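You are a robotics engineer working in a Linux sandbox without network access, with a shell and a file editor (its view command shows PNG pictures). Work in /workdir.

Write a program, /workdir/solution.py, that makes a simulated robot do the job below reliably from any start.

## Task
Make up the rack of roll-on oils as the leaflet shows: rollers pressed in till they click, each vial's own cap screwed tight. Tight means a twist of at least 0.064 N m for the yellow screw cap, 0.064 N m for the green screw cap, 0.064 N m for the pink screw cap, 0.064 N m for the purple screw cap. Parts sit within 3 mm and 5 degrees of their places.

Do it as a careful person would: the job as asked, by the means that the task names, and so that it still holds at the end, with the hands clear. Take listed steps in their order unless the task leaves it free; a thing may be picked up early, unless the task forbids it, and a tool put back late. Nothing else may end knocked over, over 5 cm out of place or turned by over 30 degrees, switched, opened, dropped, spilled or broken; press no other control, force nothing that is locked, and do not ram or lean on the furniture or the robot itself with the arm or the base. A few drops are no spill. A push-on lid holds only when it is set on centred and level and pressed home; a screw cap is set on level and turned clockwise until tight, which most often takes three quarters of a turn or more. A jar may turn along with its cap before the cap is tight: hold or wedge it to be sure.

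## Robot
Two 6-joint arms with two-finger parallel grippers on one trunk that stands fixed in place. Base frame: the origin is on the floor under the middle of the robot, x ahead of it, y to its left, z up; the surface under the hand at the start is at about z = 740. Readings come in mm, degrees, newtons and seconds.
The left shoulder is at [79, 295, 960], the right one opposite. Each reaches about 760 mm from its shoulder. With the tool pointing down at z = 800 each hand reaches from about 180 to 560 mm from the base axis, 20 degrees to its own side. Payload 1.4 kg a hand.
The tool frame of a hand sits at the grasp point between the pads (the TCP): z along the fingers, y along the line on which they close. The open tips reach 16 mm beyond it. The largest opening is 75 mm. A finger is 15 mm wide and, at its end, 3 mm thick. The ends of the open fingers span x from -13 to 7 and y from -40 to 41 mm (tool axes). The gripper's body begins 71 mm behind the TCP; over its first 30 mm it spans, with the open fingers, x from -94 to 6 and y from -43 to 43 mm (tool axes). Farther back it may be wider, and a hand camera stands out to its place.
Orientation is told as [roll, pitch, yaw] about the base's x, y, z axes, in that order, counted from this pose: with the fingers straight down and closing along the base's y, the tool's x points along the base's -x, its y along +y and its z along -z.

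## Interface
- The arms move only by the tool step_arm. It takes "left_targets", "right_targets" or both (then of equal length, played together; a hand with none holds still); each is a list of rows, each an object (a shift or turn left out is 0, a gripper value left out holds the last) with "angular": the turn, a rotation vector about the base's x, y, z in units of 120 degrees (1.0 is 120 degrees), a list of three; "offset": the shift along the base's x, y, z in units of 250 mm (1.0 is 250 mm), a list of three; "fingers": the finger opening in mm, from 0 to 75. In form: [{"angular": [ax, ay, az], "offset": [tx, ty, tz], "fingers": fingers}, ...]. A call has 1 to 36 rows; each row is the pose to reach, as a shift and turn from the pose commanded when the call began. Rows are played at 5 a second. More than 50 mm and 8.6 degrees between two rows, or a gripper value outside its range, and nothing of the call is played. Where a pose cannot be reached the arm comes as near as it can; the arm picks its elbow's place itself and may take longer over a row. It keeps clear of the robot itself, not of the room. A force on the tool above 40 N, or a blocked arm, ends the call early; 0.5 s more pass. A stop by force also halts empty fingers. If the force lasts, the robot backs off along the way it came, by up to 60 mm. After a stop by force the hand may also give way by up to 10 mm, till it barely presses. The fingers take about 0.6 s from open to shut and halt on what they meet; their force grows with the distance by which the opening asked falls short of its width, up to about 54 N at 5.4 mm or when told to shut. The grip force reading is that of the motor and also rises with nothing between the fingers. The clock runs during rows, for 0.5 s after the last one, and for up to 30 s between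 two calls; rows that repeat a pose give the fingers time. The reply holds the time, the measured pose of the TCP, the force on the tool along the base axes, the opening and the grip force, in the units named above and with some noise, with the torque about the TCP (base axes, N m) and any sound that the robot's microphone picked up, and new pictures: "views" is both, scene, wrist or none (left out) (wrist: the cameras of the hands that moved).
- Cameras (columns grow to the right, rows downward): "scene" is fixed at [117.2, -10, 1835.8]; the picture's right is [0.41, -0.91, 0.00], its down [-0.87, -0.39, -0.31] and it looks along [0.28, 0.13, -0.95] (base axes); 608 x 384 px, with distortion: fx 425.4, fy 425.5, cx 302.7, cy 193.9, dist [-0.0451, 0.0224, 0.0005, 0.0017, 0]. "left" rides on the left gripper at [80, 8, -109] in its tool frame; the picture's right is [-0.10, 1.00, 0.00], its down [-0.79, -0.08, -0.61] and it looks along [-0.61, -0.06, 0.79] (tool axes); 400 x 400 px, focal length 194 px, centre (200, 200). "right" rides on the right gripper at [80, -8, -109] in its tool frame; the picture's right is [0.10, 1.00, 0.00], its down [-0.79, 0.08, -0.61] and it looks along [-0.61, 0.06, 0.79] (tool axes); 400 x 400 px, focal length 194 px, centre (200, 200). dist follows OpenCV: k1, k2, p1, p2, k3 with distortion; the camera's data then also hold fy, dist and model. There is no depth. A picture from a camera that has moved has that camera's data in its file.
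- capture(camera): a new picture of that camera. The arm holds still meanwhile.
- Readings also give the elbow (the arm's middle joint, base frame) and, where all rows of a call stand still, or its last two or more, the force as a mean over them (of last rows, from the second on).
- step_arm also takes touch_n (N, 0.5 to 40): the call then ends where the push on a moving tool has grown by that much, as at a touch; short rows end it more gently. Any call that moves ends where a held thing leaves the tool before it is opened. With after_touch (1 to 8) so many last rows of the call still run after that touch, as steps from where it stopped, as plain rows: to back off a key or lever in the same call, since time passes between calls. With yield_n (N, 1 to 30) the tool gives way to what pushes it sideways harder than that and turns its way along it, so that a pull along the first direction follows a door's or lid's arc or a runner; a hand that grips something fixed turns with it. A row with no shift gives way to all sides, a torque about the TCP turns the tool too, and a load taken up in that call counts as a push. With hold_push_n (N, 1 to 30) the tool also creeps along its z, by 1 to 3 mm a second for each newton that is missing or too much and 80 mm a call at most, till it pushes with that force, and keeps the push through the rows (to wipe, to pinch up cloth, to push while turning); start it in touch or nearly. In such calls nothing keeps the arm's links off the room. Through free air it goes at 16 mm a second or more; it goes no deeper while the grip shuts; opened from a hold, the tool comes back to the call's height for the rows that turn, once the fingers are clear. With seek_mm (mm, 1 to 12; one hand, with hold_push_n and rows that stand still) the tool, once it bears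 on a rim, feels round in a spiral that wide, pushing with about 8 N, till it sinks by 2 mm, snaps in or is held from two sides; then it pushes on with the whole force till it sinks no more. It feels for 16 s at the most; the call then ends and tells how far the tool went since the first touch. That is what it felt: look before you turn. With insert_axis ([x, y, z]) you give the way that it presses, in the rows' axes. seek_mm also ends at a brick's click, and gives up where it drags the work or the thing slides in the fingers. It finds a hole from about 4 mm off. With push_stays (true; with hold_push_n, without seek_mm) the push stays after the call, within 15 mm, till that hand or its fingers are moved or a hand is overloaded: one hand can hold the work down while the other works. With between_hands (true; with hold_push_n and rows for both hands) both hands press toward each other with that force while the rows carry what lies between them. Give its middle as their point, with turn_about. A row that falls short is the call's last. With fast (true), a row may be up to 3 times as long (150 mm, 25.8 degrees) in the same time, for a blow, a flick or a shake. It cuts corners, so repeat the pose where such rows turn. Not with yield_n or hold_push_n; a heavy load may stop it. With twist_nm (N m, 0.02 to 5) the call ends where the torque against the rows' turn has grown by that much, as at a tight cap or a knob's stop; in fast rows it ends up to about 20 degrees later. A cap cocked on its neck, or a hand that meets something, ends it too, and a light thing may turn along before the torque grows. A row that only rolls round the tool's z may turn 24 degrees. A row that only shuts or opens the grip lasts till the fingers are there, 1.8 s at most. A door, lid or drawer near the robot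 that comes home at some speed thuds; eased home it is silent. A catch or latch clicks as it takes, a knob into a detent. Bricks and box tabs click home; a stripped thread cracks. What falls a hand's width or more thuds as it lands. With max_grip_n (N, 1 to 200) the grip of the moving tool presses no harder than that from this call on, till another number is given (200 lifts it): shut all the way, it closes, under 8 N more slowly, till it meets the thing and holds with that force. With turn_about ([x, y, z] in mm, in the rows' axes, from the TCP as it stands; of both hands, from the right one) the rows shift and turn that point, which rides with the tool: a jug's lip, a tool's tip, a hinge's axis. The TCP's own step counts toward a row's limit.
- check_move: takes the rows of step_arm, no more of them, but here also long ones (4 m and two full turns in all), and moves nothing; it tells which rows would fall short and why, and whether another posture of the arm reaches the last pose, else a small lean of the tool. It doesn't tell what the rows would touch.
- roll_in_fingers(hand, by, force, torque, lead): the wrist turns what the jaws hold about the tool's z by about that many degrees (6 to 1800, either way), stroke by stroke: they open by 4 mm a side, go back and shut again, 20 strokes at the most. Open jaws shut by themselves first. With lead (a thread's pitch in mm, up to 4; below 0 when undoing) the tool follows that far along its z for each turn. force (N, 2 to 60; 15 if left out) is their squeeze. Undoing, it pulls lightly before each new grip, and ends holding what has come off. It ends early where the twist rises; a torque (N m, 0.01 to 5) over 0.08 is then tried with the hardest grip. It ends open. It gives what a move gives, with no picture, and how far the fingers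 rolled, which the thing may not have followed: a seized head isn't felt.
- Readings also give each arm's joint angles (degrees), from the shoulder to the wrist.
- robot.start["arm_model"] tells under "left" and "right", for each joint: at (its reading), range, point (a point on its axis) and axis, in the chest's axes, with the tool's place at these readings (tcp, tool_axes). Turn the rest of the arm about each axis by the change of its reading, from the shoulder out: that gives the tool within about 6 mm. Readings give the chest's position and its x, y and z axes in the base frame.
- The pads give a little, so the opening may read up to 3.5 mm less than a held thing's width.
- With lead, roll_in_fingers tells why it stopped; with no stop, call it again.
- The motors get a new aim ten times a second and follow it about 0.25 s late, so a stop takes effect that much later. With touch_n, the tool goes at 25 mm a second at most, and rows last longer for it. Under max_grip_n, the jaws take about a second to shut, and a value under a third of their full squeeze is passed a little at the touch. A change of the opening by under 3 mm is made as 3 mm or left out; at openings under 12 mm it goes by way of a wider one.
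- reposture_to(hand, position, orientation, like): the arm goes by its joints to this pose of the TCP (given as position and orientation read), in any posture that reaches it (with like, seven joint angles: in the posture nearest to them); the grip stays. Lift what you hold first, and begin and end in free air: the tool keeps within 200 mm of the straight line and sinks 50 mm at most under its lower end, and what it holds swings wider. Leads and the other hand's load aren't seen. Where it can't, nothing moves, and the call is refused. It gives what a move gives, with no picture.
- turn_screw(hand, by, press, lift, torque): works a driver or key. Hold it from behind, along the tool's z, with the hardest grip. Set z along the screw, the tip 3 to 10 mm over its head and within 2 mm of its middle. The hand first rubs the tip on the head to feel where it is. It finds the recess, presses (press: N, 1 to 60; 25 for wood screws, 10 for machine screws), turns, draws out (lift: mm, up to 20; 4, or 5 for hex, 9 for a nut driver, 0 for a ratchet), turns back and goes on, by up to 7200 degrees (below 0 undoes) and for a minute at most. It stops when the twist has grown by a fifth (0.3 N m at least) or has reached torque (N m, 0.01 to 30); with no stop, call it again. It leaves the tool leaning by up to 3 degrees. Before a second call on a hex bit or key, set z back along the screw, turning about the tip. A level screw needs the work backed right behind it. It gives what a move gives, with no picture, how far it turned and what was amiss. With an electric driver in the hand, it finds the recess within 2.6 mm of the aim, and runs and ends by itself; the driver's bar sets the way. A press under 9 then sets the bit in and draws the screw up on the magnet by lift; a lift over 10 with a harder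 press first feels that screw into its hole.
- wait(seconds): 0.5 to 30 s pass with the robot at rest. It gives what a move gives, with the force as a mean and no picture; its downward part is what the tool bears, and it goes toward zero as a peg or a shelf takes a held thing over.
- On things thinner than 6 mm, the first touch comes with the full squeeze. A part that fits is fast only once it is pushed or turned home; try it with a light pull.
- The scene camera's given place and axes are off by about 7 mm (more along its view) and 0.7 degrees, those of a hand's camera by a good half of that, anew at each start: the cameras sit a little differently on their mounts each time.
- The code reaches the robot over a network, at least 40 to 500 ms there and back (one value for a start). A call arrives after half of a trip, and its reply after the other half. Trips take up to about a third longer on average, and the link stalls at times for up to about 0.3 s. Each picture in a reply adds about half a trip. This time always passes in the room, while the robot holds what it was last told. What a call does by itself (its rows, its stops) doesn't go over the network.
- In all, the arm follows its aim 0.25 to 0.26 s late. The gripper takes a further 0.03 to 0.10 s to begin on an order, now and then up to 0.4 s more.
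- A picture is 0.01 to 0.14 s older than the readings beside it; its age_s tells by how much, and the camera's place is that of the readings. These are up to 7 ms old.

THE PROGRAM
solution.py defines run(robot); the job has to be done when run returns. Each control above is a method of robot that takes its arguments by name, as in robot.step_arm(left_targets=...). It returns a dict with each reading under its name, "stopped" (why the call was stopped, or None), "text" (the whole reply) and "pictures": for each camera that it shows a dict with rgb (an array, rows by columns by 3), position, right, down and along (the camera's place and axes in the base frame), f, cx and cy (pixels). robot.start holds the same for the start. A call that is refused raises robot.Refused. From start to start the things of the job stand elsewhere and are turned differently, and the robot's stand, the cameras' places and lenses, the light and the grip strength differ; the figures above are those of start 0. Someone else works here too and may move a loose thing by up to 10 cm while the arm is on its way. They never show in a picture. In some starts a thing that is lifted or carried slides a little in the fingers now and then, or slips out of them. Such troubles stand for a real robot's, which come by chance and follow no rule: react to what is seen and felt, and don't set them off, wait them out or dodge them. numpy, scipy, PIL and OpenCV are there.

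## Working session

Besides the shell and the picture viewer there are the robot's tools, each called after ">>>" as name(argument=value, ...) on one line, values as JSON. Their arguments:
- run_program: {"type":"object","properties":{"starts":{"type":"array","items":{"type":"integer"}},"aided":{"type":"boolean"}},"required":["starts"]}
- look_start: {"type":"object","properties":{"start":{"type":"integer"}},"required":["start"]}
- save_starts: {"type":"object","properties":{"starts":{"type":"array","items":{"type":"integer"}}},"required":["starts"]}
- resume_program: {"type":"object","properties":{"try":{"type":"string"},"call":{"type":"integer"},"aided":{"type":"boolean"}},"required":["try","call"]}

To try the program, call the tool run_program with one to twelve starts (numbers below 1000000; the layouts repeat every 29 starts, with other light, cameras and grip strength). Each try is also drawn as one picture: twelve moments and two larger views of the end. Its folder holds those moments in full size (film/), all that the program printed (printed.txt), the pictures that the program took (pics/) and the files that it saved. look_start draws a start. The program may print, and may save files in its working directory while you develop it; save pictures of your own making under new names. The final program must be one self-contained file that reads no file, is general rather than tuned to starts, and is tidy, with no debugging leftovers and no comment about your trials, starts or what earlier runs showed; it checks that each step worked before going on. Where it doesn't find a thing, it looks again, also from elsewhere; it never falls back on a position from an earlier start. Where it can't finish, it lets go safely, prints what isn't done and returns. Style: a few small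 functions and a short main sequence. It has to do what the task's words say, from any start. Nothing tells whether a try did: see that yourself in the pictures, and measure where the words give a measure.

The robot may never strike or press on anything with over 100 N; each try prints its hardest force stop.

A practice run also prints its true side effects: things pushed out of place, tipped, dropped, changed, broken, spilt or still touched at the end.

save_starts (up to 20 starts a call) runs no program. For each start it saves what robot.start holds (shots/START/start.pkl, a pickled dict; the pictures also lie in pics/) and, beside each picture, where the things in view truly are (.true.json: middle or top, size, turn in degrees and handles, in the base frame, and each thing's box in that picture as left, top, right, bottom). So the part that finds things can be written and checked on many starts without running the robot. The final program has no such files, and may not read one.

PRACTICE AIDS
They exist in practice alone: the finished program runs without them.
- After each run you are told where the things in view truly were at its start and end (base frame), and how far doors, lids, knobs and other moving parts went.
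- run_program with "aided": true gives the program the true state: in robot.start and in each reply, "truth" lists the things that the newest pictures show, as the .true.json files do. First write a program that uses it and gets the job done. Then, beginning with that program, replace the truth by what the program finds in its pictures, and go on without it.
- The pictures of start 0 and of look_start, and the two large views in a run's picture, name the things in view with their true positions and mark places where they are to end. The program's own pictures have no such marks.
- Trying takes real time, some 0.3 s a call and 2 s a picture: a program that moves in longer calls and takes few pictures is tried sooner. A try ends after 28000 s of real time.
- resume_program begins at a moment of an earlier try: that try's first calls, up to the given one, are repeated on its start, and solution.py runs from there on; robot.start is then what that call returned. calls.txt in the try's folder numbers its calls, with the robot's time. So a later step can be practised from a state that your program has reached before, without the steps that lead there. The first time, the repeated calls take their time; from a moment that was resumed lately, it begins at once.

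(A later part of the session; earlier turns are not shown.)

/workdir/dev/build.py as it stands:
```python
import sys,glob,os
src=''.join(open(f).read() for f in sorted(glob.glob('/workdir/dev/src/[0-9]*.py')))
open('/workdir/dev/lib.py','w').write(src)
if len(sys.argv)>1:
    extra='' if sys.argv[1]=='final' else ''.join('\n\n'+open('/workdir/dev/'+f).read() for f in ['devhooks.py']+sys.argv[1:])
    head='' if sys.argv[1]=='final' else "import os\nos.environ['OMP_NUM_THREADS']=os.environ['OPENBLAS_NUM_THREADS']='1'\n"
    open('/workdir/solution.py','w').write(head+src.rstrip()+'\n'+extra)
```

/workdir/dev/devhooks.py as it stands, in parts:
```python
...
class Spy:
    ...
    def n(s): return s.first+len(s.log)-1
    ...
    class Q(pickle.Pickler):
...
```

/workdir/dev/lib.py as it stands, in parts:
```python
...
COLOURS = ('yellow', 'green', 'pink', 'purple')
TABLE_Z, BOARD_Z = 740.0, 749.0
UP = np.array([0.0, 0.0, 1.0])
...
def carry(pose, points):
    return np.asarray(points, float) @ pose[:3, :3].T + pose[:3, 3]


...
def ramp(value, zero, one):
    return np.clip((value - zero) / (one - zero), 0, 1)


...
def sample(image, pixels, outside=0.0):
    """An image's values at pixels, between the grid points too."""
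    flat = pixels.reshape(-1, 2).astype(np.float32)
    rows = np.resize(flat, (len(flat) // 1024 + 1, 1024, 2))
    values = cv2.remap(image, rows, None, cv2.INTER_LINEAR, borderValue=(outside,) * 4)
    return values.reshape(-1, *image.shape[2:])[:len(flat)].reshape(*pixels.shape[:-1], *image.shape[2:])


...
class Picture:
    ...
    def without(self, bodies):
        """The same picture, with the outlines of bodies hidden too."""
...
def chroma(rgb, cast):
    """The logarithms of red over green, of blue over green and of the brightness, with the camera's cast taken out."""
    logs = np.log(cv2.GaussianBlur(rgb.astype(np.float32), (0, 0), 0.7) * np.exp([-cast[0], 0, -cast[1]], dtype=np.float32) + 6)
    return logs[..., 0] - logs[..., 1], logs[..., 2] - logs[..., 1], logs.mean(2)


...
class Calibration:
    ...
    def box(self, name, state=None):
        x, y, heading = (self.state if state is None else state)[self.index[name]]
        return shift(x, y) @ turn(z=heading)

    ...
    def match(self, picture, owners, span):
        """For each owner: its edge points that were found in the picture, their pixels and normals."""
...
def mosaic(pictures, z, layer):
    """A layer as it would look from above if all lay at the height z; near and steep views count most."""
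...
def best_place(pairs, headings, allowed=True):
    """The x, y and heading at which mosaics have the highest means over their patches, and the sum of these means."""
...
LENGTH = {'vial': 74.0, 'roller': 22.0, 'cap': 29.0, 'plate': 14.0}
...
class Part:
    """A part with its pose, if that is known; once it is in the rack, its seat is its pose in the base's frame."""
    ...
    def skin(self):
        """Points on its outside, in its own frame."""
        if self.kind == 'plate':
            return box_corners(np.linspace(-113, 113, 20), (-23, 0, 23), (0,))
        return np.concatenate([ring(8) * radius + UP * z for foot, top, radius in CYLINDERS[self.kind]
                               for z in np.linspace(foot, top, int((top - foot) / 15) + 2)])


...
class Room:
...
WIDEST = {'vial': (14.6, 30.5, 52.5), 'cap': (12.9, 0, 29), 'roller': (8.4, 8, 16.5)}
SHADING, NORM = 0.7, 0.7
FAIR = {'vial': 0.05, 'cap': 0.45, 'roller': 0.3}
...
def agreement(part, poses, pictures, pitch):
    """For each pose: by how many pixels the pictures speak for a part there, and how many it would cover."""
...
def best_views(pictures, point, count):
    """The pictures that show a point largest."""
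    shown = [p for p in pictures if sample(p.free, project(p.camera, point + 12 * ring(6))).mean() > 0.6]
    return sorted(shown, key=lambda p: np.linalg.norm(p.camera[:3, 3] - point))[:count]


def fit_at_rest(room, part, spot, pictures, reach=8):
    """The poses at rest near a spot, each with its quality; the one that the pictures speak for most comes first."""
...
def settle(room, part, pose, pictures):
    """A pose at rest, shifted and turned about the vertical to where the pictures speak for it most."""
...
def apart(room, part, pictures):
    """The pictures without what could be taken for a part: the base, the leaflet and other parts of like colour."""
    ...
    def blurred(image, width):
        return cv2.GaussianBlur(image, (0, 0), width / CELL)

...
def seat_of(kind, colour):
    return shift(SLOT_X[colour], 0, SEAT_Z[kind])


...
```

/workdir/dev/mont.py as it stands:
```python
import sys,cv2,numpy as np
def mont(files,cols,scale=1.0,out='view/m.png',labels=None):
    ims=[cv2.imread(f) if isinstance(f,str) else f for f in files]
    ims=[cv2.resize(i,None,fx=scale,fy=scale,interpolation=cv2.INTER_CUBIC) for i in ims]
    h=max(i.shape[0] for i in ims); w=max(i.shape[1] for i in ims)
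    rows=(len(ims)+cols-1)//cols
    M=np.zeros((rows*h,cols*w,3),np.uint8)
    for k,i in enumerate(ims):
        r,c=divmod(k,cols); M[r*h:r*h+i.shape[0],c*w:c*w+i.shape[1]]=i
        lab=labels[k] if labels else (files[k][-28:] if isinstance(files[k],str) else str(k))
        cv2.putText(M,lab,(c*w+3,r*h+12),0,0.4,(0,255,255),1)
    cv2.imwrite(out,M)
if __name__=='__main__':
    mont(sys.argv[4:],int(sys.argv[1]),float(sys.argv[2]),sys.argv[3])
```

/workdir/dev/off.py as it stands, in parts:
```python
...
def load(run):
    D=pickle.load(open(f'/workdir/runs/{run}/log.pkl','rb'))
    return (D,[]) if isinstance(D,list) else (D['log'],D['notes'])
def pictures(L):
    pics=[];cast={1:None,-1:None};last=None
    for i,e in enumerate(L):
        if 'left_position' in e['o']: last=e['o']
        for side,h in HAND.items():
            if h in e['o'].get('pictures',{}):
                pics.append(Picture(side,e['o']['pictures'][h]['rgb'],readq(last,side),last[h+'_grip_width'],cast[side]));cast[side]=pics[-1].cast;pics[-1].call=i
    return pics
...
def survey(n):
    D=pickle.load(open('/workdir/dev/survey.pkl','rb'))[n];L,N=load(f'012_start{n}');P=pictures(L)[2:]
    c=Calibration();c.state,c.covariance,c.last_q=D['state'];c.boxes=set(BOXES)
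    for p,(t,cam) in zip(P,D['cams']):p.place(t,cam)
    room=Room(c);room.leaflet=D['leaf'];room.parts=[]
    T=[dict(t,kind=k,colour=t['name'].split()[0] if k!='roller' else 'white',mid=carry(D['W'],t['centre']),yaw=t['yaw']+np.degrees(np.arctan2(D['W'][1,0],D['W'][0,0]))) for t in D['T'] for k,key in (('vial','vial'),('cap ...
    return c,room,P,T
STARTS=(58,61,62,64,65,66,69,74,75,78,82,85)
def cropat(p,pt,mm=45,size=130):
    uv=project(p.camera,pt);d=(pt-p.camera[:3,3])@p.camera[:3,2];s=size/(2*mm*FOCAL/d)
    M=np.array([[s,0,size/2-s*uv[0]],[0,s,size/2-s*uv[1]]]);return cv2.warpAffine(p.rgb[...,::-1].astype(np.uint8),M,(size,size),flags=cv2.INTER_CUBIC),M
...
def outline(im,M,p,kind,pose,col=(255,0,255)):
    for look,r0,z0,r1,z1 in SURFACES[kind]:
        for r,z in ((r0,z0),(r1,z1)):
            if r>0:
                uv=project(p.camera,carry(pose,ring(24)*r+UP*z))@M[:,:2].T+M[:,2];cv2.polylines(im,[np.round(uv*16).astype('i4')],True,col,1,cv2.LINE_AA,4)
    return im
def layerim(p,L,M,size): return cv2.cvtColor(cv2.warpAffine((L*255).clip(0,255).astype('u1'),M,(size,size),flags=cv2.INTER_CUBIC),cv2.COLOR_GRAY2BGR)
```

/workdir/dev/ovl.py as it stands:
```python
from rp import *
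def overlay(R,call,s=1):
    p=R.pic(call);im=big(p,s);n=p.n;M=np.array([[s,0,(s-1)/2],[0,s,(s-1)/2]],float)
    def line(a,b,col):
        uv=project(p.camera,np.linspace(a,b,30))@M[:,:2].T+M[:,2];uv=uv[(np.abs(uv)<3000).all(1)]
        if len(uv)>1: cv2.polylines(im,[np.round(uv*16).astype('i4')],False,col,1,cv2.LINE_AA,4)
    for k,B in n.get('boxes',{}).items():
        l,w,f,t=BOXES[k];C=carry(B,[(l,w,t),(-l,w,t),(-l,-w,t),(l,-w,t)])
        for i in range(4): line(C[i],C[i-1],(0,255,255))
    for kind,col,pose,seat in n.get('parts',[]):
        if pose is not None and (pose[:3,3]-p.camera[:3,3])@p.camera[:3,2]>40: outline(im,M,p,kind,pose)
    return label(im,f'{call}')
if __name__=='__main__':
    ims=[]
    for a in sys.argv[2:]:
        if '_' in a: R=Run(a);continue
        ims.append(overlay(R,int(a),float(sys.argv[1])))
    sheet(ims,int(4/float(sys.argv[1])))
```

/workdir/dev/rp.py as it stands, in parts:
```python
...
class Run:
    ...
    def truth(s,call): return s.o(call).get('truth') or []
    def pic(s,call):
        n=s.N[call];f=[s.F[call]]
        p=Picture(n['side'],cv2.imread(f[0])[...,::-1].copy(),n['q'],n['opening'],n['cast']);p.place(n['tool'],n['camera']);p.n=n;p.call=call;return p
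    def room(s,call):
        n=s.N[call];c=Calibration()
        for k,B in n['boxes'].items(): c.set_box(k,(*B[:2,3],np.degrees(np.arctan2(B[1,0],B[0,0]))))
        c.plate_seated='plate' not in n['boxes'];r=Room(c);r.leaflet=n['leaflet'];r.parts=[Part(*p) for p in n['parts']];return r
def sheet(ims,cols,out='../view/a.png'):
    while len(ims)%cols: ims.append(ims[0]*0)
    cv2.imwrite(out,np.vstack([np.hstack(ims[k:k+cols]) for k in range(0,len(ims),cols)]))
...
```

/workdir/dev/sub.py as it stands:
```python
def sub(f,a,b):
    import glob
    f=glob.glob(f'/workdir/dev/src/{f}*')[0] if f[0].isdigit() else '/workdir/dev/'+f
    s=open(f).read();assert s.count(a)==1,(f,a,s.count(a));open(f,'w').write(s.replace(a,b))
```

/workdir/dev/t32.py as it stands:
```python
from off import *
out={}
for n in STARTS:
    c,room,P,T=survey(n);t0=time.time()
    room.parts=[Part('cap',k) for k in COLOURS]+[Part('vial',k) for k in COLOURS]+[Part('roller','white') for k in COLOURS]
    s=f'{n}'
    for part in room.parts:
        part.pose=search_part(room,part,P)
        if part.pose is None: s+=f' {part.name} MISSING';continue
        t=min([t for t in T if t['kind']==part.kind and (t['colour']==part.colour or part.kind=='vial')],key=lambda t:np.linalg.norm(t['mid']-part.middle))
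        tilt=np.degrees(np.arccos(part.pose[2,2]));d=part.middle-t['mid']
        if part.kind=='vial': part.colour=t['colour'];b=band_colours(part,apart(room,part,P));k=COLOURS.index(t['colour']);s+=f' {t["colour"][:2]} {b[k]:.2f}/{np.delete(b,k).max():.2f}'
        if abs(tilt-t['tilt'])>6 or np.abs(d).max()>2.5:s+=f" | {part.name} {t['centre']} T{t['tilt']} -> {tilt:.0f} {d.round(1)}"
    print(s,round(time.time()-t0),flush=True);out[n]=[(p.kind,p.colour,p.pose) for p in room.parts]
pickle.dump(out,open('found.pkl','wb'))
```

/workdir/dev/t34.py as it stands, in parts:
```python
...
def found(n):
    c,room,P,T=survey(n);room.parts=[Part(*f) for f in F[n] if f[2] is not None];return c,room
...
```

```bash
cd /workdir; grep -v "    ease" runs/021_start0/trace.txt | sed -n '17,110p' | grep -v "look base\|AIM\|load\|odd\|SURVEY" | cut -c1-170
```

```text
 126   271 plan plate left lean 20 cost 0  -> goal
 129   296   locate plate [553. 183. 756.] T0 | true T0 err [ 0.9 -0.5  0. ] [82. 30.]
 131   298   locate plate [554. 183. 756.] T0 | true T0 err [ 1.3 -1.1 -0. ] [82. 30.]
 136   308   pick opening 24.5 true-est in tool [1.5 1.5 0.4] T1/1 sight [0. 0.]
 142   322   release plate [453.5 174.9 770.7]
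 144   326 STEP rack_vial yellow
 144   326 plan yellow vial left lean 10 cost 0  -> goal
 146   329   locate yellow vial [460. 338. 786.] T0 | true T0 err [0.8 0.1 0. ] T0:0.58 T90:0.04 T90:-0.16
 148   331   locate yellow vial [460. 338. 786.] T0 | true T0 err [ 0.6 -0.3  0. ] T0:0.61 T90:0.13 T90:-0.51
 153   341   pick opening 27.9 true-est in tool [ 0.4 -0.9  0.4] T1/1 sight [-0.2  0. ]
 160   356   release yellow vial [454.  260.  754.9]
 163   360   seated yellow vial [455. 259. 792.] T0 | true T0 err [ 1.  -0.9 -0. ] q 0.36 a 1269 [68.  0.  0.  0.]
 163   360 STEP rack_vial green
 163   360 plan green vial left lean 10 cost 0  -> goal
 165   364   locate green vial [449. 506. 786.] T0 | true T0 err [0.3 0.1 0. ] T0:0.46 T90:0.03 T90:-0.31
 167   366   locate green vial [450. 505. 786.] T0 | true T0 err [ 0.5 -0.1  0. ] T0:0.57 T90:0.11 T90:-0.46
 172   376   pick opening 27.5 true-est in tool [ 0.5 -1.  -0.6] T1/1 sight [-0.4  0.8]
 179   392   release green vial [452.2 203.  754.3]
 182   396   seated green vial [454. 203. 792.] T0 | true T0 err [ 1.1 -1.6  0. ] q 0.43 a 1305 [ 0. 85.  0.  0.]
 182   396 STEP rack_vial pink
 182   396 plan pink vial left lean 20 cost 0  -> goal
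 184   400   locate pink vial [572. 416. 786.] T0 | true T0 err [0.3 0.6 0. ] T90:-0.95 T0:-0.96 T90:-0.96
 184   400 TROUBLE Trouble('the pink vial is no longer where it was')
 189   409    !! None stopped in row 9 (left hand): the arm was blocked; the commanded pose is now the measured one
 212   448 plan pink vial left lean 20 cost 0  -> goal
 215   470   locate pink vial [572. 415. 786.] T0 | true T0 err [ 0.9 -0.6  0. ] T90:-0.30 T90:-0.39 T0:-0.57
 215   470 TROUBLE Trouble('the pink vial is no longer where it was')
 238   511 plan pink vial left lean 20 cost 0  -> goal
 241   532   locate pink vial [572. 415. 786.] T0 | true T0 err [ 0.7 -0.6  0. ] T90:-0.95 T0:-0.96 T90:-0.96
 241   532 TROUBLE Trouble('the pink vial is no longer where it was')
 242   534    !! None stopped in row 5 (left hand): the arm was blocked; the commanded pose is now the measured one
 246   542    !! None stopped in row 12 (left hand): the arm was blocked; the commanded pose is now the measured one
 247   544    !! None stopped in row 5 (left hand): the arm was blocked; the commanded pose is now the measured one
 269   579 plan pink vial left lean 20 cost 1  -> goal
 272   596   locate pink vial [573. 414. 786.] T0 | true T0 err [ 1.3 -1.   0. ] T90:-0.95 T0:-0.96 T90:-0.96
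 272   596 TROUBLE Trouble('the pink vial is no longer where it was')
 277   606    !! None stopped in row 9 (left hand): the arm was blocked; the commanded pose is now the measured one
 277   606 STEP rack_vial purple
 310   655 plan purple vial left lean -45 cost 1  -> [320. 180. 740.] T0
 313   677   locate purple vial [358. 546. 754.] T90 | true T91 err [-1.   0.7  0.5] T90:0.60 T0:0.21 T90:0.04
 315   679   locate purple vial [357. 546. 754.] T90 | true T91 err [-1.3  0.9  0.5] T90:0.35 T0:-0.10 T90:-0.21
 320   689   pick opening 27.2 true-est in tool [-0.6 -0.8  1.1] T91/89 sight [ 0.2 -8.2]
 322   700   release purple vial [320.  180.9 742.4]
 324   704 plan purple vial left lean 10 cost 0  -> goal
 326   708   locate purple vial [320. 184. 777.] T0 | true T0 err [ 0.1 -0.1  0. ] T0:0.47 T90:-0.07 T90:-0.68
 328   710   locate purple vial [320. 183. 777.] T0 | true T0 err [ 0.3 -0.3  0. ] T0:0.49 T90:0.05 T90:-0.57
 333   721   pick opening 27.5 true-est in tool [0.5 0.8 0.3] T1/1 sight [0.2 1.5]
 340   736   release purple vial [451.3  90.3 755.6]
 343   740   seated purple vial [452.  90. 792.] T0 | true T0 err [ 2.2 -0.6  0. ] q 0.27 a 1305 [ 0.  0.  2. 83.]
 343   740 STEP fit_roller yellow
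 343   740 plan roller right lean 25 cost 0  -> [ 320. -120.  740.] T0
 346   751   locate roller [ 617. -121.  760.] T0 | true T0 err [ 0.3 -0.5  0. ] T0:1.22 T90:0.83 T135:0.79
 348   753   locate roller [ 617. -121.  760.] T0 | true T0 err [ 0.3 -0.7  0. ] T0:1.26 T90:0.98 T90:0.89
 353   763   pick opening 15.6 true-est in tool [ 1.2  1.8 -0.5] T1/1 sight [  2.4 -12. ]
 355   771   release roller [ 321.1 -119.6  740.3]
 357   775 plan roller left lean 10 cost 0  -> goal
 360   785   locate roller [ 321. -121.  751.] T0 | true T0 err [-0.  -2.8  0. ] T0:1.09 T135:0.74 T90:0.49
 362   787   locate roller [ 323. -127.  751.] T0 | true T0 err [ 1.8 -8.2  0. ] T0:0.73 T135:0.61 T135:0.42
 367   797   pick opening 15.3 true-est in tool [ 7.4  1.3 -2.8] T1/1 sight [ 5.4 -6.8]
 395   868     press 8 off [ 1.  -0.6  1.1] F [ 1.8 -0.4  9.5]
 396   870    !! snap None
 396   870     press 15 off [ 0.4  0.2 -0.2] F [ 0.9 -0.9 15.7]
```

```bash
cd /workdir/dev; grep "locate.*vial" ../runs/021_start22/trace.txt | cut -c1-150 | head -20; cat > t43.py <<'E'
from rp import *
import re
def glass(p):
    red,blue,light=chroma(p.rgb,p.cast)
    return ramp(red,-0.17,-0.08)*ramp(red,0.15,0.08)*ramp(blue,-0.07,-0.13)*ramp(light,3.6,4.0)
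for run in ('021_start22','021_start28','021_start0'):
    R=Run(run)
    for line in open(R.dir+'/trace.txt'):
        m=re.match(r'\s*(\d+)\s+\d+\s+(locate|seated) (\w+) vial',line)
        if not m: continue
        call=int(m[1]);p=R.pic(call);room=R.room(call);part=[q for q in room.parts if q.kind=='vial' and q.colour==m[3]][0]
        out=[]
        for w in (0,0.75):
            if w: g=w*glass(p);p.layers['oil']=np.maximum(p.layers['oil'],g);p.layers['band']=np.maximum(p.layers['band'],g)
            if m[2]=='locate':
                P=apart(room,part,[p]);F=fit_at_rest(room,part,part.middle,P);t=min([t for t in R.truth(call) if 'vial' in t['name']],key=lambda t:np.linalg.norm(carry(p.n['W'],t['centre'])-part.middle),default=None)
                pose=settle(room,part,F[0][1],P)
                out.append(f"{F[0][0]:.2f}/{F[1][0]:.2f} {'' if t is None else (carry(pose,UP*37)-carry(p.n['W'],t['centre'])).round(1)} off {fit_at_rest(room,part,part.middle+(0,70,0),[x.without([carry(part.pose,part.skin())]) for x in P])[0][0]:.2f}")
            else:
                v,a=agreement(part,part.pose[None],[p],1);out.append(f'{v[0]/(a[0]+30):.2f}')
        print(run[9:],call,m[2],m[3],'  ->  '.join(out))
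E
python3 t43.py
```

```text
  55   112   locate yellow vial [470. 362. 786.] T0 | true T0 err [ 1.  -0.6  0. ] T0:0.50 T90:0.05 T90:-0.33
  57   114   locate yellow vial [470. 362. 786.] T0 | true T0 err [ 0.8 -0.6  0. ] T0:0.50 T90:0.01 T90:-0.22
  74   143   locate green vial [406. 335. 786.] T0 | true T0 err [0.7 0.3 0. ] T0:0.51 T90:0.01 T90:-0.60
  76   145   locate green vial [406. 335. 786.] T0 | true T0 err [0.7 0.3 0. ] T0:0.52 T90:0.03 T90:-0.50
  93   177   locate pink vial [607. 454. 786.] T0 | true T0 err [1.3 0.1 0. ] T0:0.29 T90:0.07 T90:-0.50
  95   179   locate pink vial [607. 454. 786.] T0 | true T0 err [1.3 0.1 0. ] T0:0.39 T90:0.24 T90:-0.40
 115   220   locate purple vial [386. 403. 786.] T0 | true T0 err [-0.2  0.6  0. ] T0:-0.08 T90:-0.33 T90:-0.50
 151   287   locate purple vial [387. 402. 786.] T0 | true T0 err [ 0.8 -0.4  0. ] T0:-0.11 T90:-0.32 T90:-0.74
 181   349   locate purple vial [388. 403. 786.] T0 | true T0 err [1.4 0.2 0. ] T0:-0.11 T90:-0.34 T90:-0.74
 211   412   locate purple vial [387. 403. 786.] T0 | true T0 err [ 1.2 -0.2  0. ] T0:0.13 T90:-0.24 T90:-0.72
 213   413   locate purple vial [387. 403. 786.] T0 | true T0 err [ 1.2 -0.2  0. ] T0:0.01 T90:-0.33 T90:-0.73
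 245   477   locate purple vial [388. 402. 786.] T0 | true T0 err [ 1.4 -0.8  0. ] T0:-0.05 T90:-0.31 T90:-0.71
 275   535   locate purple vial [387. 402. 786.] T0 | true T0 err [ 1.2 -0.8  0. ] T0:-0.06 T90:-0.33 T90:-0.34
 311   603   locate purple vial [387. 403. 786.] T0 | true T0 err [ 1. -0.  0.] T0:-0.09 T90:-0.31 T90:-0.74
22 55 locate yellow 0.50/0.05 [ 1.  -0.6  0. ] off -0.95  ->  0.78/0.50 [ 0.8 -0.8  0. ] off -0.95
22 57 locate yellow 0.48/0.11 [ 0.8 -0.4  0. ] off -0.80  ->  0.78/0.62 [ 0.6 -0.6  0. ] off -0.80
22 72 seated yellow 0.51  ->  0.54
22 74 locate green 0.51/0.01 [0.7 0.3 0. ] off 0.00  ->  0.73/0.48 [0.3 0.1 0. ] off 0.00
22 76 locate green 0.51/0.15 [0.7 0.3 0. ] off 0.00  ->  0.75/0.59 [0.3 0.1 0. ] off 0.00
22 91 seated green 0.36  ->  0.45
22 93 locate pink 0.29/0.07 [1.3 0.1 0. ] off -0.92  ->  0.57/0.47 [0.9 0.3 0. ] off -0.30
22 95 locate pink 0.45/0.39 [1.5 0.3 0. ] off -0.91  ->  0.63/0.57 [1.1 0.3 0. ] off -0.28
22 113 seated pink 0.12  ->  0.19
22 115 locate purple -0.08/-0.33 [ 0.6 -0.   0. ] off -0.34  ->  0.59/0.46 [-0.2 -0.2  0. ] off -0.15
22 151 locate purple -0.11/-0.32 [ 1.4 -0.2  0. ] off -0.89  ->  0.58/0.46 [ 0.2 -0.4  0. ] off -0.18
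22 181 locate purple -0.11/-0.34 [ 1.4 -0.4  0. ] off -0.35  ->  0.58/0.45 [ 0.4 -0.6  0. ] off -0.19
22 211 locate purple 0.13/-0.24 [ 1.2 -0.2  0. ] off -0.27  ->  0.62/0.38 [ 0.2 -0.2  0. ] off -0.12
22 213 locate purple -0.06/-0.32 [1.8 0.2 0. ] off -0.18  ->  0.60/0.46 [ 0.8 -0.   0. ] off 0.03
22 245 locate purple -0.05/-0.31 [ 1.8 -0.6  0. ] off -0.33  ->  0.58/0.46 [ 0.6 -0.8  0. ] off -0.21
22 275 locate purple -0.06/-0.33 [ 1.6 -0.4  0. ] off -0.89  ->  0.58/0.47 [ 0.6 -0.6  0. ] off -0.27
22 311 locate purple -0.09/-0.31 [ 1.8 -0.2  0. ] off -0.89  ->  0.58/0.46 [ 0.6 -0.4  0. ] off -0.30
28 55 locate yellow 0.42/-0.07 [-0.3 -0.6  0. ] off -0.84  ->  0.73/0.51 [-0.7  0.2  0. ] off -0.84
28 57 locate yellow 0.49/0.15 [-0.1 -0.4  0. ] off -0.92  ->  0.73/0.63 [-0.9  0.2  0. ] off -0.80
28 72 seated yellow -0.03  ->  0.31
28 74 locate green 0.50/-0.10 [-0.9 -0.1  0. ] off -0.90  ->  0.74/0.47 [-1.3 -0.3  0. ] off -0.49
28 76 locate green 0.51/0.12 [-0.5 -0.3  0. ] off -0.89  ->  0.74/0.61 [-0.9 -0.5  0. ] off -0.64
28 91 seated green 0.15  ->  0.37
28 93 locate pink 0.50/0.16 [-0.4 -0.3  0. ] off -0.79  ->  0.64/0.49 [-0.4 -0.1  0. ] off -0.53
28 95 locate pink 0.56/0.44 [-0.  -0.7  0. ] off -0.92  ->  0.64/0.56 [-0.2 -0.9  0. ] off -0.47
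28 110 seated pink 0.06  ->  0.14
28 112 locate purple 0.38/-0.01 [-0.8 -0.3  0. ] off -0.91  ->  0.67/0.49 [-1.  -0.3  0. ] off -0.87
28 114 locate purple 0.51/0.30 [-0.6 -0.1  0. ] off -0.93  ->  0.71/0.60 [-0.8  0.1  0. ] off -0.93
28 129 seated purple 0.18  ->  0.30
0 146 locate yellow 0.58/0.04 [0.8 0.1 0. ] off -0.66  ->  0.78/0.56 [0.4 0.1 0. ] off -0.65
0 148 locate yellow 0.62/0.28 [ 0.6 -0.3  0. ] off -0.65  ->  0.81/0.67 [ 0.4 -0.3  0. ] off -0.65
0 163 seated yellow 0.36  ->  0.46
0 165 locate green 0.46/0.03 [0.3 0.1 0. ] off -0.86  ->  0.71/0.55 [-0.3  0.5  0. ] off -0.24
0 167 locate green 0.62/0.28 [ 0.7 -0.1  0. ] off -0.53  ->  0.79/0.68 [0.3 0.1 0. ] off -0.35
0 182 seated green 0.43  ->  0.49
0 184 locate pink -0.95/-0.96 [ 79.7  77.4 -22.5] off -0.94  ->  0.11/0.08 [-20.  -10.8 -22.5] off -0.36
0 215 locate pink -0.30/-0.39 [-12.6  -3.9 -22.5] off -0.94  ->  0.57/0.27 [-36.7  -8.2   0. ] off -0.38
0 241 locate pink -0.95/-0.96 [ 80.1  76.2 -22.5] off -0.95  ->  -0.35/-0.38 [ 60.5 -41.9 -22.5] off -0.34
0 272 locate pink -0.95/-0.96 [ 81.   70.2 -22.5] off -0.94  ->  0.11/0.09 [-20.4 -11.  -22.5] off -0.31
0 313 locate purple 0.60/0.21 [-1.   0.7  0.5] off 0.00  ->  0.73/0.51 [-1.6  1.1  0.5] off 0.00
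0 315 locate purple 0.06/-0.35 [-2.6  1.5  0.5] off -0.91  ->  0.58/0.14 [-2.3  1.7  0.5] off -0.36
0 326 locate purple 0.47/-0.07 [ 0.1 -0.1  0. ] off -0.24  ->  0.68/0.51 [-0.3  0.1  0. ] off 0.16
0 328 locate purple 0.50/0.20 [ 0.5 -0.3  0. ] off -0.82  ->  0.69/0.61 [ 0.1 -0.3  0. ] off 0.05
0 343 seated purple 0.27  ->  0.40
```

```bash
cd /workdir/dev; grep -h "look base" ../runs/021_start*/trace.txt | awk '{print $5,$6,$7}' | tr -d '[]' | awk '{print $1,$2}' | sort -n | head -24 | tr '\n' ';'; sed -n '/^ 505/,/^ 517/p' ../runs/021_start0/trace.txt | cut -c1-160; python3 ovl.py 1 021_start0 517 560 && cp ../view/a.png ../view/b.png; python3 ovl.py 1 021_start28 123 259 425 427
```

```text
0. 0.;0. 5.;0. 9.;17. 13.;28. 10.;28. 10.;29. 10.;30. 10.;33. 14.;34. 14.;36. 10.;37. 10.;38. 15.;39. 11.;40. 10.;40. 10.;40. 10.;40. 10.;40. 12.;41. 11.;43. 16.;46. 11.;46. 18.;46. 19.; 505  1098 SURVEY {'block': [564.0, -56.0, 89.0], 'base': [453.0, 175.0, 269.0], 'board': [513.0, 174.0, -91.0]}
 505  1098   odd pink vial [623.  47. 786.] T0 | true T0 err [ 0.6 -0.6  0. ] green oil vial
 505  1098   odd roller [ 657. -174.  749.] T135 | true T90 err [-0.8 -1.8  1.2]
 505  1098   odd roller [ 709. -144.  749.] T135 | true T90 err [51.6 28.   1.2]
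 505  1098 plan roller left lean 30 cost 0  -> goal
 508  1117   locate roller [629. 159. 760.] T0 | true T0 err [ 0.9 -1.3  0. ] T0:1.21 T135:0.87 T90:0.82
 510  1119   locate roller [629. 159. 760.] T0 | true T0 err [ 0.9 -0.9  0. ] T0:1.24 T90:0.95 T135:0.87
 512  1125     ease [621.7 160.4 775.2] off [-0.8  1.2 -2.1] [ 0.   0.3 -0.1]
 515  1129   pick opening 15.6 true-est in tool [ 1.4  1.9 -0.4] T3/1 sight [  2.4 -18. ]
 517  1132   look base [0. 9.] err [0.5 0. ]
```

View /workdir/view/b.png

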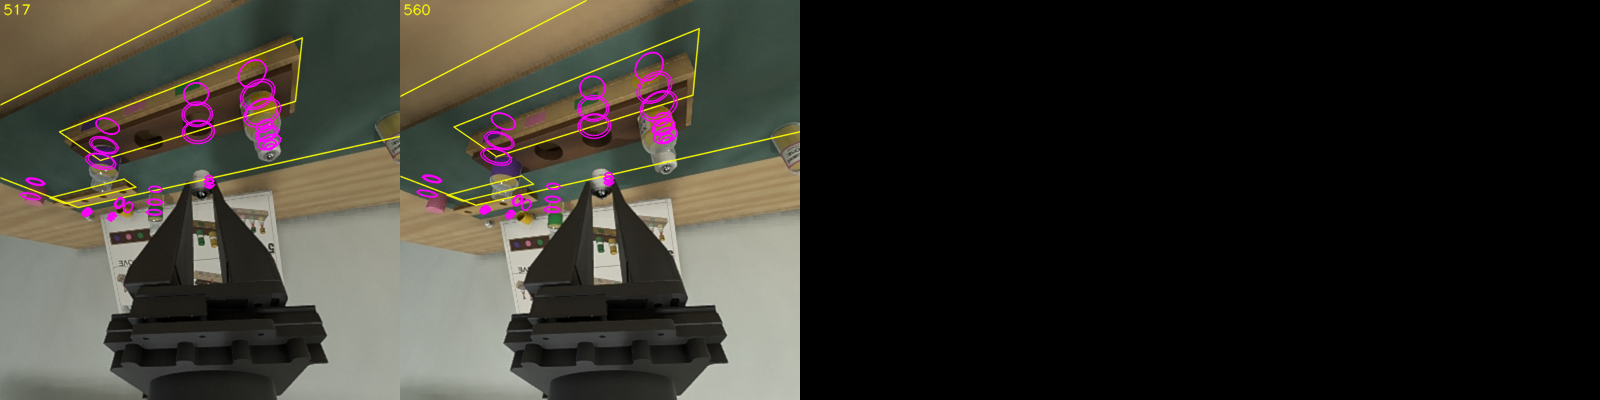

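View /workdir/view/a.png

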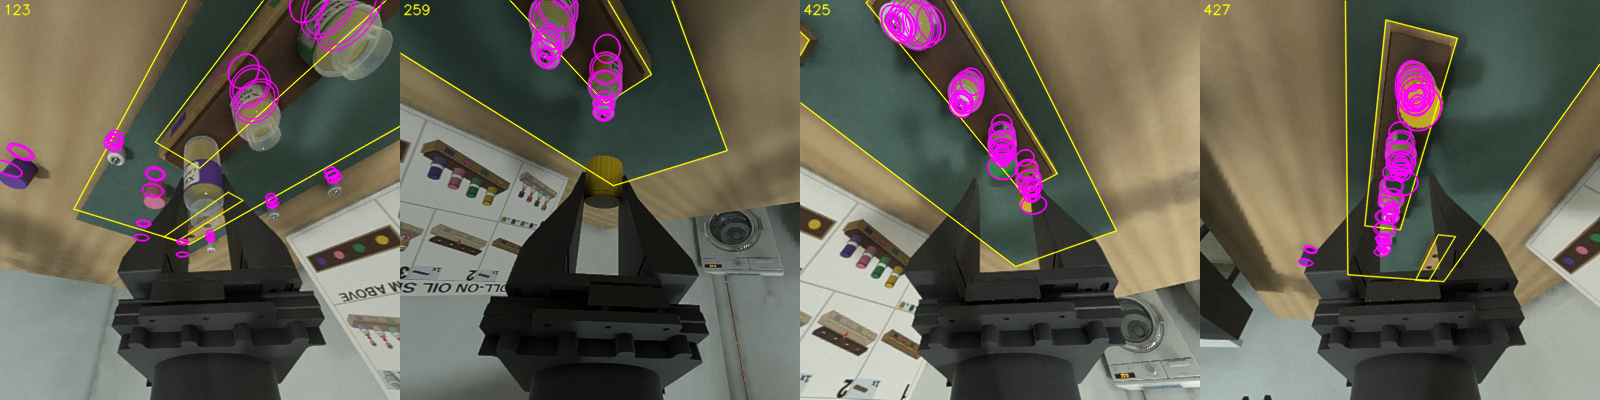

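```bash
cd /workdir/dev; cp -r src /tmp/src_before6; cat > /tmp/e.py <<'E'
import sys;sys.path.insert(0,'/workdir/dev')
from sub import sub
# vision
sub('30_',"""        self.layers['band'] = np.maximum.reduce([0.8 * self.layers['white'], *(self.layers[colour] for colour in COLOURS)])
""","""        pale = 0.75 * ramp(red, -0.17, -0.08) * ramp(red, 0.15, 0.08) * ramp(blue, -0.07, -0.13) * ramp(self.light, 3.6, 4.0)
        self.layers['glass'] = np.maximum(pale, self.layers['oil'])
        self.layers['band'] = np.maximum.reduce([pale, 0.8 * self.layers['white'], *(self.layers[colour] for colour in COLOURS)])
""")
sub('65_',"""SURFACES = {'vial': (('oil', 0, 2, 12.5, 2), ('oil', 12.5, 2, 12.5, 30.5), ('band', 14.6, 30.5, 14.6, 52.5), ('oil', 12.5, 51, 0, 51)),
""","""SURFACES = {'vial': (('glass', 0, 2, 12.5, 2), ('glass', 12.5, 2, 12.5, 30.5), ('band', 14.6, 30.5, 14.6, 52.5),
                     ('glass', 12.5, 51, 0, 51)),
""")
sub('65_',"FAIR = {'vial': 0.05,","FAIR = {'vial': 0.3,")
sub('65_',"""    on_table = blurred(mosaic(pictures, TABLE_Z, 'white'), 30) < 0.42
""","""    on_table = blurred(mosaic(pictures, TABLE_Z, 'wood') + mosaic(pictures, TABLE_Z, 'board'), 25) > 0.25
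""")
sub('65_',"""def band_colours(""","""def shows(part, pose, pictures):
    \"\"\"How well the pictures agree with a part at a pose: about 1 if it is there, -1 if not.\"\"\"
    votes, area = agreement(part, pose[None], best_views(pictures, carry(pose, UP * LENGTH[part.kind] / 2), 3), 1.0)
    return votes[0] / (area[0] + 30)


def band_colours(""")
sub('40_',"""    return best_place(pairs, headings, (np.abs(on_board[..., :2]) < (350, 140)).all(-1))""",
"""    return best_place(pairs, headings, (np.abs(on_board[..., :2]) < ((290, 100) if name == 'block' else (350, 140))).all(-1))""")
E
python3 /tmp/e.py; python3 build.py; (python3 t32.py > /tmp/t32.out 2>&1 &) ; cat > t44.py <<'E'
from rp import *
import re
# seats as seen in survey pictures
for run,calls in (('021_start28',range(265,294)),('021_start0',range(277,311)),('021_start0',range(430,468))):
    R=Run(run);P=[R.pic(c) for c in calls if c in R.N];last=max(c for c in R.N if c<calls[0] and 'boxes' in R.N[c]);room=R.room(last)
    print(run,[(q.kind,q.colour) for q in room.parts if q.seat is not None])
    for kind in ('vial','roller','cap'):
        print('  ',kind,[round(shows(Part(kind,'white' if kind=='roller' else c),room.calibration.box('base')@seat_of(kind,c),P),2) for c in COLOURS])
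E
python3 t44.py; sleep 100; cat /tmp/t32.out
```

```text
021_start28 [('vial', 'yellow'), ('vial', 'green'), ('vial', 'purple'), ('vial', 'pink'), ('roller', 'white'), ('roller', 'white'), ('roller', 'white'), ('roller', 'white')]
   vial [np.float64(0.25), np.float64(0.39), np.float64(0.16), np.float64(0.23)]
   roller [np.float64(1.25), np.float64(1.13), np.float64(1.26), np.float64(1.15)]
   cap [np.float64(-0.99), np.float64(-0.98), np.float64(-0.99), np.float64(-0.99)]
021_start0 [('vial', 'yellow'), ('vial', 'green')]
   vial [np.float64(0.62), np.float64(0.59), np.float64(-0.71), np.float64(-0.8)]
   roller [np.float64(-0.82), np.float64(-0.81), np.float64(-0.9), np.float64(-0.81)]
   cap [np.float64(-0.99), np.float64(-0.99), np.float64(-0.91), np.float64(-0.96)]
021_start0 [('vial', 'yellow'), ('vial', 'green'), ('vial', 'purple'), ('roller', 'white')]
   vial [np.float64(0.41), np.float64(-0.85), np.float64(-0.71), np.float64(0.51)]
   roller [np.float64(0.98), np.float64(-0.9), np.float64(-0.92), np.float64(-0.51)]
   cap [np.float64(-0.99), np.float64(-0.99), np.float64(-0.9), np.float64(-0.99)]
58 pu 0.92/0.01 ye 0.44/0.00 gr 0.65/0.00 pi 0.25/0.00 12
61 ye 0.85/0.00 gr 0.33/0.00 pu 0.11/0.01 pi 0.11/0.00 14
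62 ye 0.36/0.00 gr 0.35/0.00 pu 0.67/0.02 pi 0.30/0.00 13
64 pu 0.56/0.00 ye 0.31/0.00 gr 0.43/0.00 pi 0.79/0.00 12
65 ye 0.49/0.00 gr 0.54/0.00 pu 0.50/0.02 pi 0.13/0.00 12
66 ye 0.11/0.00 gr 0.43/0.00 pu 0.53/0.01 pi 0.54/0.00 12
69 pi 0.66/0.00 ye 0.85/0.00 gr 0.62/0.00 pu 0.11/0.00 | purple vial [387.0, 297.0, 786.0] T0 -> 90 [ -4.1  -3.9 -22.5] 12
74 ye 0.50/0.00 gr 0.75/0.00 pu 0.12/0.00 pi 0.44/0.00 11
```

```bash
cd /workdir/dev; sleep 20; tail -4 /tmp/t32.out; cat > t45.py <<'E'
from off import *
def setw(p,w):
    red,blue,light=chroma(p.rgb,p.cast);pale=w*ramp(red,-0.17,-0.08)*ramp(red,0.15,0.08)*ramp(blue,-0.07,-0.13)*ramp(light,3.6,4.0)
    p.layers['glass']=np.maximum(pale,p.layers['oil']);p.layers['band']=np.maximum.reduce([pale,0.8*p.layers['white'],*(p.layers[c] for c in COLOURS)])
def fits(room,part,spot,pictures):
    F=fit_at_rest(room,part,spot,pictures);V=best_views(pictures,np.r_[spot[:2],765],5);out=[]
    for q,pose in F:
        v,a=np.ravel(agreement(part,pose[None],V,1.8));out.append((np.degrees(np.arccos(pose[2,2])),v,a,q))
    return out
res={}
for n in STARTS[int(sys.argv[1])::2]:
    c,room,P,T=survey(n)
    for w in (0,0.5,0.75):
        for p in P:setw(p,w)
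        for t in T:
            if t['kind']=='vial':
                part=Part('vial',t['colour']);res[n,t['colour'],w]=(t['tilt'],fits(room,part,t['mid']+(2,-2,0),apart(room,part,P)))
pickle.dump(res,open(f'/tmp/r{sys.argv[1]}.pkl','wb'))
E
python3 t45.py 0 & python3 t45.py 1; wait; python3 - <<'E'
import pickle,numpy as np
R={**pickle.load(open('/tmp/r0.pkl','rb')),**pickle.load(open('/tmp/r1.pkl','rb'))}
for w in (0,.5,.75):
  for norm in (0,.3,.5,.7,1):
    M=[];Q=[]
    for (n,c,ww),(tilt,F) in R.items():
        if ww!=w: continue
        s=lambda f:f[1]/(f[2]+1)**norm
        good=[f for f in F if abs(f[0]-tilt)<12];bad=[f for f in F if abs(f[0]-tilt)>=25]
        g=max(good,key=s);M.append(((s(g)-max(map(s,bad)))/g[2]**(1-norm),n,c[:2],tilt));Q.append(g[3])
    M.sort();print(w,norm,'minq',round(min(Q),2),[(round(float(m[0]),2),*m[1:]) for m in M[:4]])
E
```

```text
75 pu 0.88/0.01 gr 0.76/0.00 ye 0.47/0.00 pi 0.03/0.00 13
78 | purple cap [430.0, -300.0, 754.0] T0 -> 0 [-2.8  0.2  0.5] ye 0.30/0.00 gr 0.88/0.00 pu 0.50/0.00 pi 0.47/0.00 | roller [339.0, -58.0, 748.0] T90 -> 90 [-2.7  0.9  0.4] 15
82 pi 0.45/0.00 ye 0.29/0.00 gr 0.77/0.00 pu 0.46/0.02 13
85 ye 0.63/0.00 gr 0.49/0.00 pu 0.58/0.01 pi 0.53/0.00 12
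0 0 minq 0.02 [(0.2, 82, 'pi', 55), (0.28, 69, 'pi', 91), (0.36, 69, 'pu', 0), (0.45, 66, 'pi', 0)]
0 0.3 minq 0.02 [(0.19, 82, 'pi', 55), (0.3, 69, 'pi', 91), (0.33, 69, 'pu', 0), (0.44, 66, 'pi', 0)]
0 0.5 minq 0.02 [(0.18, 82, 'pi', 55), (0.3, 69, 'pi', 91), (0.31, 69, 'pu', 0), (0.44, 66, 'pi', 0)]
0 0.7 minq 0.02 [(0.18, 82, 'pi', 55), (0.29, 69, 'pu', 0), (0.31, 69, 'pi', 91), (0.43, 66, 'pi', 0)]
0 1 minq 0.02 [(0.17, 82, 'pi', 55), (0.26, 69, 'pu', 0), (0.32, 69, 'pi', 91), (0.43, 66, 'pi', 0)]
0.5 0 minq 0.13 [(-0.12, 69, 'pu', 0), (0.15, 82, 'pi', 55), (0.21, 69, 'pi', 91), (0.26, 85, 'pi', 0)]
0.5 0.3 minq 0.13 [(-0.1, 69, 'pu', 0), (0.14, 82, 'pi', 55), (0.23, 69, 'pi', 91), (0.27, 85, 'pi', 0)]
0.5 0.5 minq 0.13 [(-0.08, 69, 'pu', 0), (0.13, 82, 'pi', 55), (0.24, 69, 'pi', 91), (0.27, 85, 'pi', 0)]
0.5 0.7 minq 0.13 [(-0.07, 69, 'pu', 0), (0.12, 82, 'pi', 55), (0.25, 69, 'pi', 91), (0.27, 85, 'pi', 0)]
0.5 1 minq 0.13 [(-0.05, 69, 'pu', 0), (0.11, 82, 'pi', 55), (0.26, 69, 'pi', 91), (0.28, 85, 'pi', 0)]
0.75 0 minq 0.25 [(-0.34, 69, 'pu', 0), (0.08, 75, 'ye', 0), (0.08, 65, 'pu', 0), (0.12, 82, 'pu', 0)]
0.75 0.3 minq 0.25 [(-0.28, 69, 'pu', 0), (0.12, 82, 'pi', 55), (0.14, 65, 'pu', 0), (0.15, 82, 'pu', 0)]
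0.75 0.5 minq 0.25 [(-0.25, 69, 'pu', 0), (0.11, 82, 'pi', 55), (0.16, 82, 'pu', 0), (0.17, 65, 'pu', 0)]
0.75 0.7 minq 0.25 [(-0.22, 69, 'pu', 0), (0.1, 82, 'pi', 55), (0.18, 82, 'pu', 0), (0.2, 65, 'pu', 0)]
0.75 1 minq 0.25 [(-0.18, 69, 'pu', 0), (0.09, 82, 'pi', 55), (0.21, 82, 'pu', 0), (0.21, 85, 'pi', 0)]
```

```bash
cd /workdir/dev; cat > /tmp/e.py <<'E'
import sys;sys.path.insert(0,'/workdir/dev')
from sub import sub
sub('30_',"""        pale = 0.75 * ramp(red, -0.17, -0.08) * ramp(red, 0.15, 0.08) * ramp(blue, -0.07, -0.13) * ramp(self.light, 3.6, 4.0)
        self.layers['glass'] = np.maximum(pale, self.layers['oil'])
        self.layers['band'] = np.maximum.reduce([pale, 0.8""","""        self.layers['band'] = np.maximum.reduce([0.8""")
sub('30_',"""            'yellow': ramp(blue, -0.6,""","""            'glass': ramp(red, -0.17, -0.08) * ramp(red, 0.15, 0.08) * ramp(blue, -0.07, -0.13) * ramp(self.light, 3.6, 4.0),
            'yellow': ramp(blue, -0.6,""")
sub('65_',"""SURFACES = {'vial': (('glass', 0, 2, 12.5, 2), ('glass', 12.5, 2, 12.5, 30.5), ('band', 14.6, 30.5, 14.6, 52.5),
                     ('glass', 12.5, 51, 0, 51)),
""","""SURFACES = {'vial': (('oil', 0, 2, 12.5, 2), ('oil', 12.5, 2, 12.5, 30.5), ('band', 14.6, 30.5, 14.6, 52.5), ('oil', 12.5, 51, 0, 51)),
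""")
sub('65_',"FAIR = {'vial': 0.3,","FAIR = {'vial': 0.2,")
sub('65_',"def agreement(part, poses, pictures, pitch):","def agreement(part, poses, pictures, pitch, lenient=False):")
sub('65_',"""        area += weight.sum(1)
        votes +=""","""        if lenient and part.kind == 'vial':
            shown = np.maximum(shown, 0.75 * sample(layers['glass'], pixels))
        area += weight.sum(1)
        votes +=""")
sub('65_',"""    votes, area = agreement(part, pose[None], best_views(pictures, carry(pose, UP * LENGTH[part.kind] / 2), 3), 1.0)
    return votes[0] / (area[0] + 30)""","""    pictures = best_views(pictures, carry(pose, UP * LENGTH[part.kind] / 2), 5)
    votes, area = np.ravel(agreement(part, pose[None], pictures, WIDEST[part.kind][0] / 8, lenient=True))
    return (votes - 10) / (area + 10)""")
sub('65_',"""    \"\"\"The poses at rest near a spot, each with its quality; the one that the pictures speak for most comes first.\"\"\"""","""    \"\"\"The pose at rest near a spot that the pictures speak for most.\"\"\"""")
sub('65_',"""            found.append((votes / (area + 1) ** NORM, votes / (area + 30), pose[0]))
    return [fit[1:] for fit in sorted(found, key=lambda fit: -fit[0])]""","""            found.append((votes / (area + 1) ** NORM, pose[0]))
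    return max(found, key=lambda fit: fit[0])[1]""")
sub('65_',"""        best = max(best, fit_at_rest(room, part, spot, pictures)[0], key=lambda fit: fit[0])""","""        pose = fit_at_rest(room, part, spot, pictures)
        best = max(best, (shows(part, pose, pictures), pose), key=lambda fit: fit[0])""")
sub('70_',"""        quality, pose = fit_at_rest(self.room, part, part.middle, pictures)[0]
        if quality < FAIR[part.kind]:""","""        pose = fit_at_rest(self.room, part, part.middle, pictures)
        if shows(part, pose, pictures[-1:]) < FAIR[part.kind]:""")
E
python3 /tmp/e.py; python3 build.py; sed -i "s/        tilt=np.degrees(np.arccos(part.pose\[2,2\]));d=part.middle-t\['mid'\]/&;Q.setdefault(part.kind,[]).append(round(float(shows(part,part.pose,apart(room,part,P))),2))/; s/^out={}/out={};Q={}/; s/^for n in STARTS:/for n in STARTS[int(sys.argv[1])::2]:/; s/^pickle.dump(out.*/print({k:sorted(v)[:5] for k,v in Q.items()});pickle.dump(out,open(f'found{sys.argv[1]}.pkl','wb'))/" t32.py; python3 t32.py 0 > /tmp/o0 & python3 t32.py 1 > /tmp/o1; wait; cat /tmp/o0 /tmp/o1; python3 -c "
import pickle
pickle.dump({**pickle.load(open('found0.pkl','rb')),**pickle.load(open('found1.pkl','rb'))},open('found.pkl','wb'))"; cat t34.py
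```

```text
58 pu 0.92/0.00 ye 0.45/0.00 gr 0.66/0.00 pi 0.26/0.00 11
62 pi 0.31/0.00 ye 0.38/0.00 gr 0.35/0.00 pu 0.67/0.02 11
65 ye 0.50/0.00 gr 0.55/0.00 pu 0.56/0.02 pi 0.13/0.00 12
69 pi 0.68/0.00 ye 0.85/0.00 gr 0.62/0.00 purple vial MISSING 12
75 pu 0.92/0.01 gr 0.77/0.00 ye 0.47/0.00 pi 0.03/0.00 11
82 pi 0.48/0.00 ye 0.29/0.00 gr 0.78/0.00 pu 0.46/0.02 13
{'cap': [0.75, 0.9, 1.01, 1.05, 1.07], 'vial': [0.51, 0.56, 0.56, 0.61, 0.63], 'roller': [0.67, 0.77, 0.79, 0.81, 0.92]}
61 ye 0.85/0.00 pu 0.15/0.01 gr 0.34/0.00 pi 0.11/0.00 13
64 pu 0.58/0.01 ye 0.31/0.00 gr 0.43/0.00 pi 0.79/0.00 12
66 ye 0.11/0.00 gr 0.43/0.00 pu 0.52/0.01 pi 0.54/0.00 13
74 ye 0.51/0.00 gr 0.75/0.00 pu 0.12/0.00 pi 0.44/0.00 11
78 | purple cap [430.0, -300.0, 754.0] T0 -> 0 [-2.8  0.2  0.5] ye 0.31/0.00 gr 0.88/0.00 pu 0.53/0.01 pi 0.48/0.00 | roller [339.0, -58.0, 748.0] T90 -> 90 [-2.7  0.9  0.4] 12
85 ye 0.66/0.00 gr 0.49/0.00 pu 0.58/0.01 pi 0.54/0.00 12
{'cap': [0.85, 0.9, 0.93, 0.98, 1.1], 'vial': [0.5, 0.58, 0.58, 0.61, 0.61], 'roller': [0.56, 0.65, 0.7, 0.73, 0.73]}
from t28 import *
F=pickle.load(open('found.pkl','rb'))
def found(n):
    c,room,P,T=survey(n);room.parts=[Part(*f) for f in F[n] if f[2] is not None];return c,room
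if __name__=='__main__':
  for n in eval(sys.argv[1]):
    t0=time.time();out=[];c,room=found(n);B=c.box('base');sl=lambda col,z:B@shift(SLOT_X[col],0,z)
    def do(p,goal,but):
        s,bad=chain(room,p,goal,but,0)
        if bad>5 or p.kind=='plate' and bad>3:out.append(s)
    do(Part('plate','plate',c.box('plate')@shift(z=749)),B@shift(z=LEDGE_Z),('base',));c.boxes.discard('plate');c.plate_seated=True
    V={p.colour:p for p in room.parts if p.kind=='vial'};R=dict(zip(COLOURS,[p for p in room.parts if p.kind=='roller']));C={p.colour:p for p in room.parts if p.kind=='cap'}
    for col in V:do(V[col],sl(col,755),('base',))
    for col in V:do(R[col],sl(col,823),(V[col],))
    for col in V:do(C[col],sl(col,822),(V[col],R.get(col)))
    print(n,n%29,round(time.time()-t0),'|'.join(out),flush=True)
```

```bash
cd /workdir/dev; cat > /tmp/a.py <<'E'
import sys;sys.path.insert(0,'/workdir/dev')
from rp import *
c,room,P,T=survey(69);t=[t for t in T if t['kind']=='vial' and t['colour']=='purple'][0];print([(x['name'],x['centre'],x['tilt']) for x in T if x['kind']=='vial'])
F=pickle.load(open('found.pkl','rb'))[69];room.parts=[Part(*f) for f in F if f[2] is not None];part=Part('vial','purple');Q=apart(room,part,P)
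pose=fit_at_rest(room,part,t['mid'],Q);print(pose.round(1),shows(part,pose,Q));ims=[]
for p in best_views(Q,t['mid'],5):
    im,M=cropat(p,t['mid'],70,220);ims+=[outline(im,M,p,'vial',pose),layerim(p,p.layers['oil']*(.3+.7*p.free)+.15*p.free,M,220)]
sheet(ims,6)
E
python3 /tmp/a.py
```

```text
[('yellow oil vial', [334.0, 246.0, 754.0], 91), ('green oil vial', [446.0, 462.0, 786.0], 0), ('pink oil vial', [677.0, 344.0, 754.0], 91), ('purple oil vial', [387.0, 297.0, 786.0], 0)]
[[  1.    0.    0.  386.9]
 [  0.    1.    0.  299.9]
 [  0.    0.    1.  749. ]
 [  0.    0.    0.    1. ]] 0.0791290461417488
```

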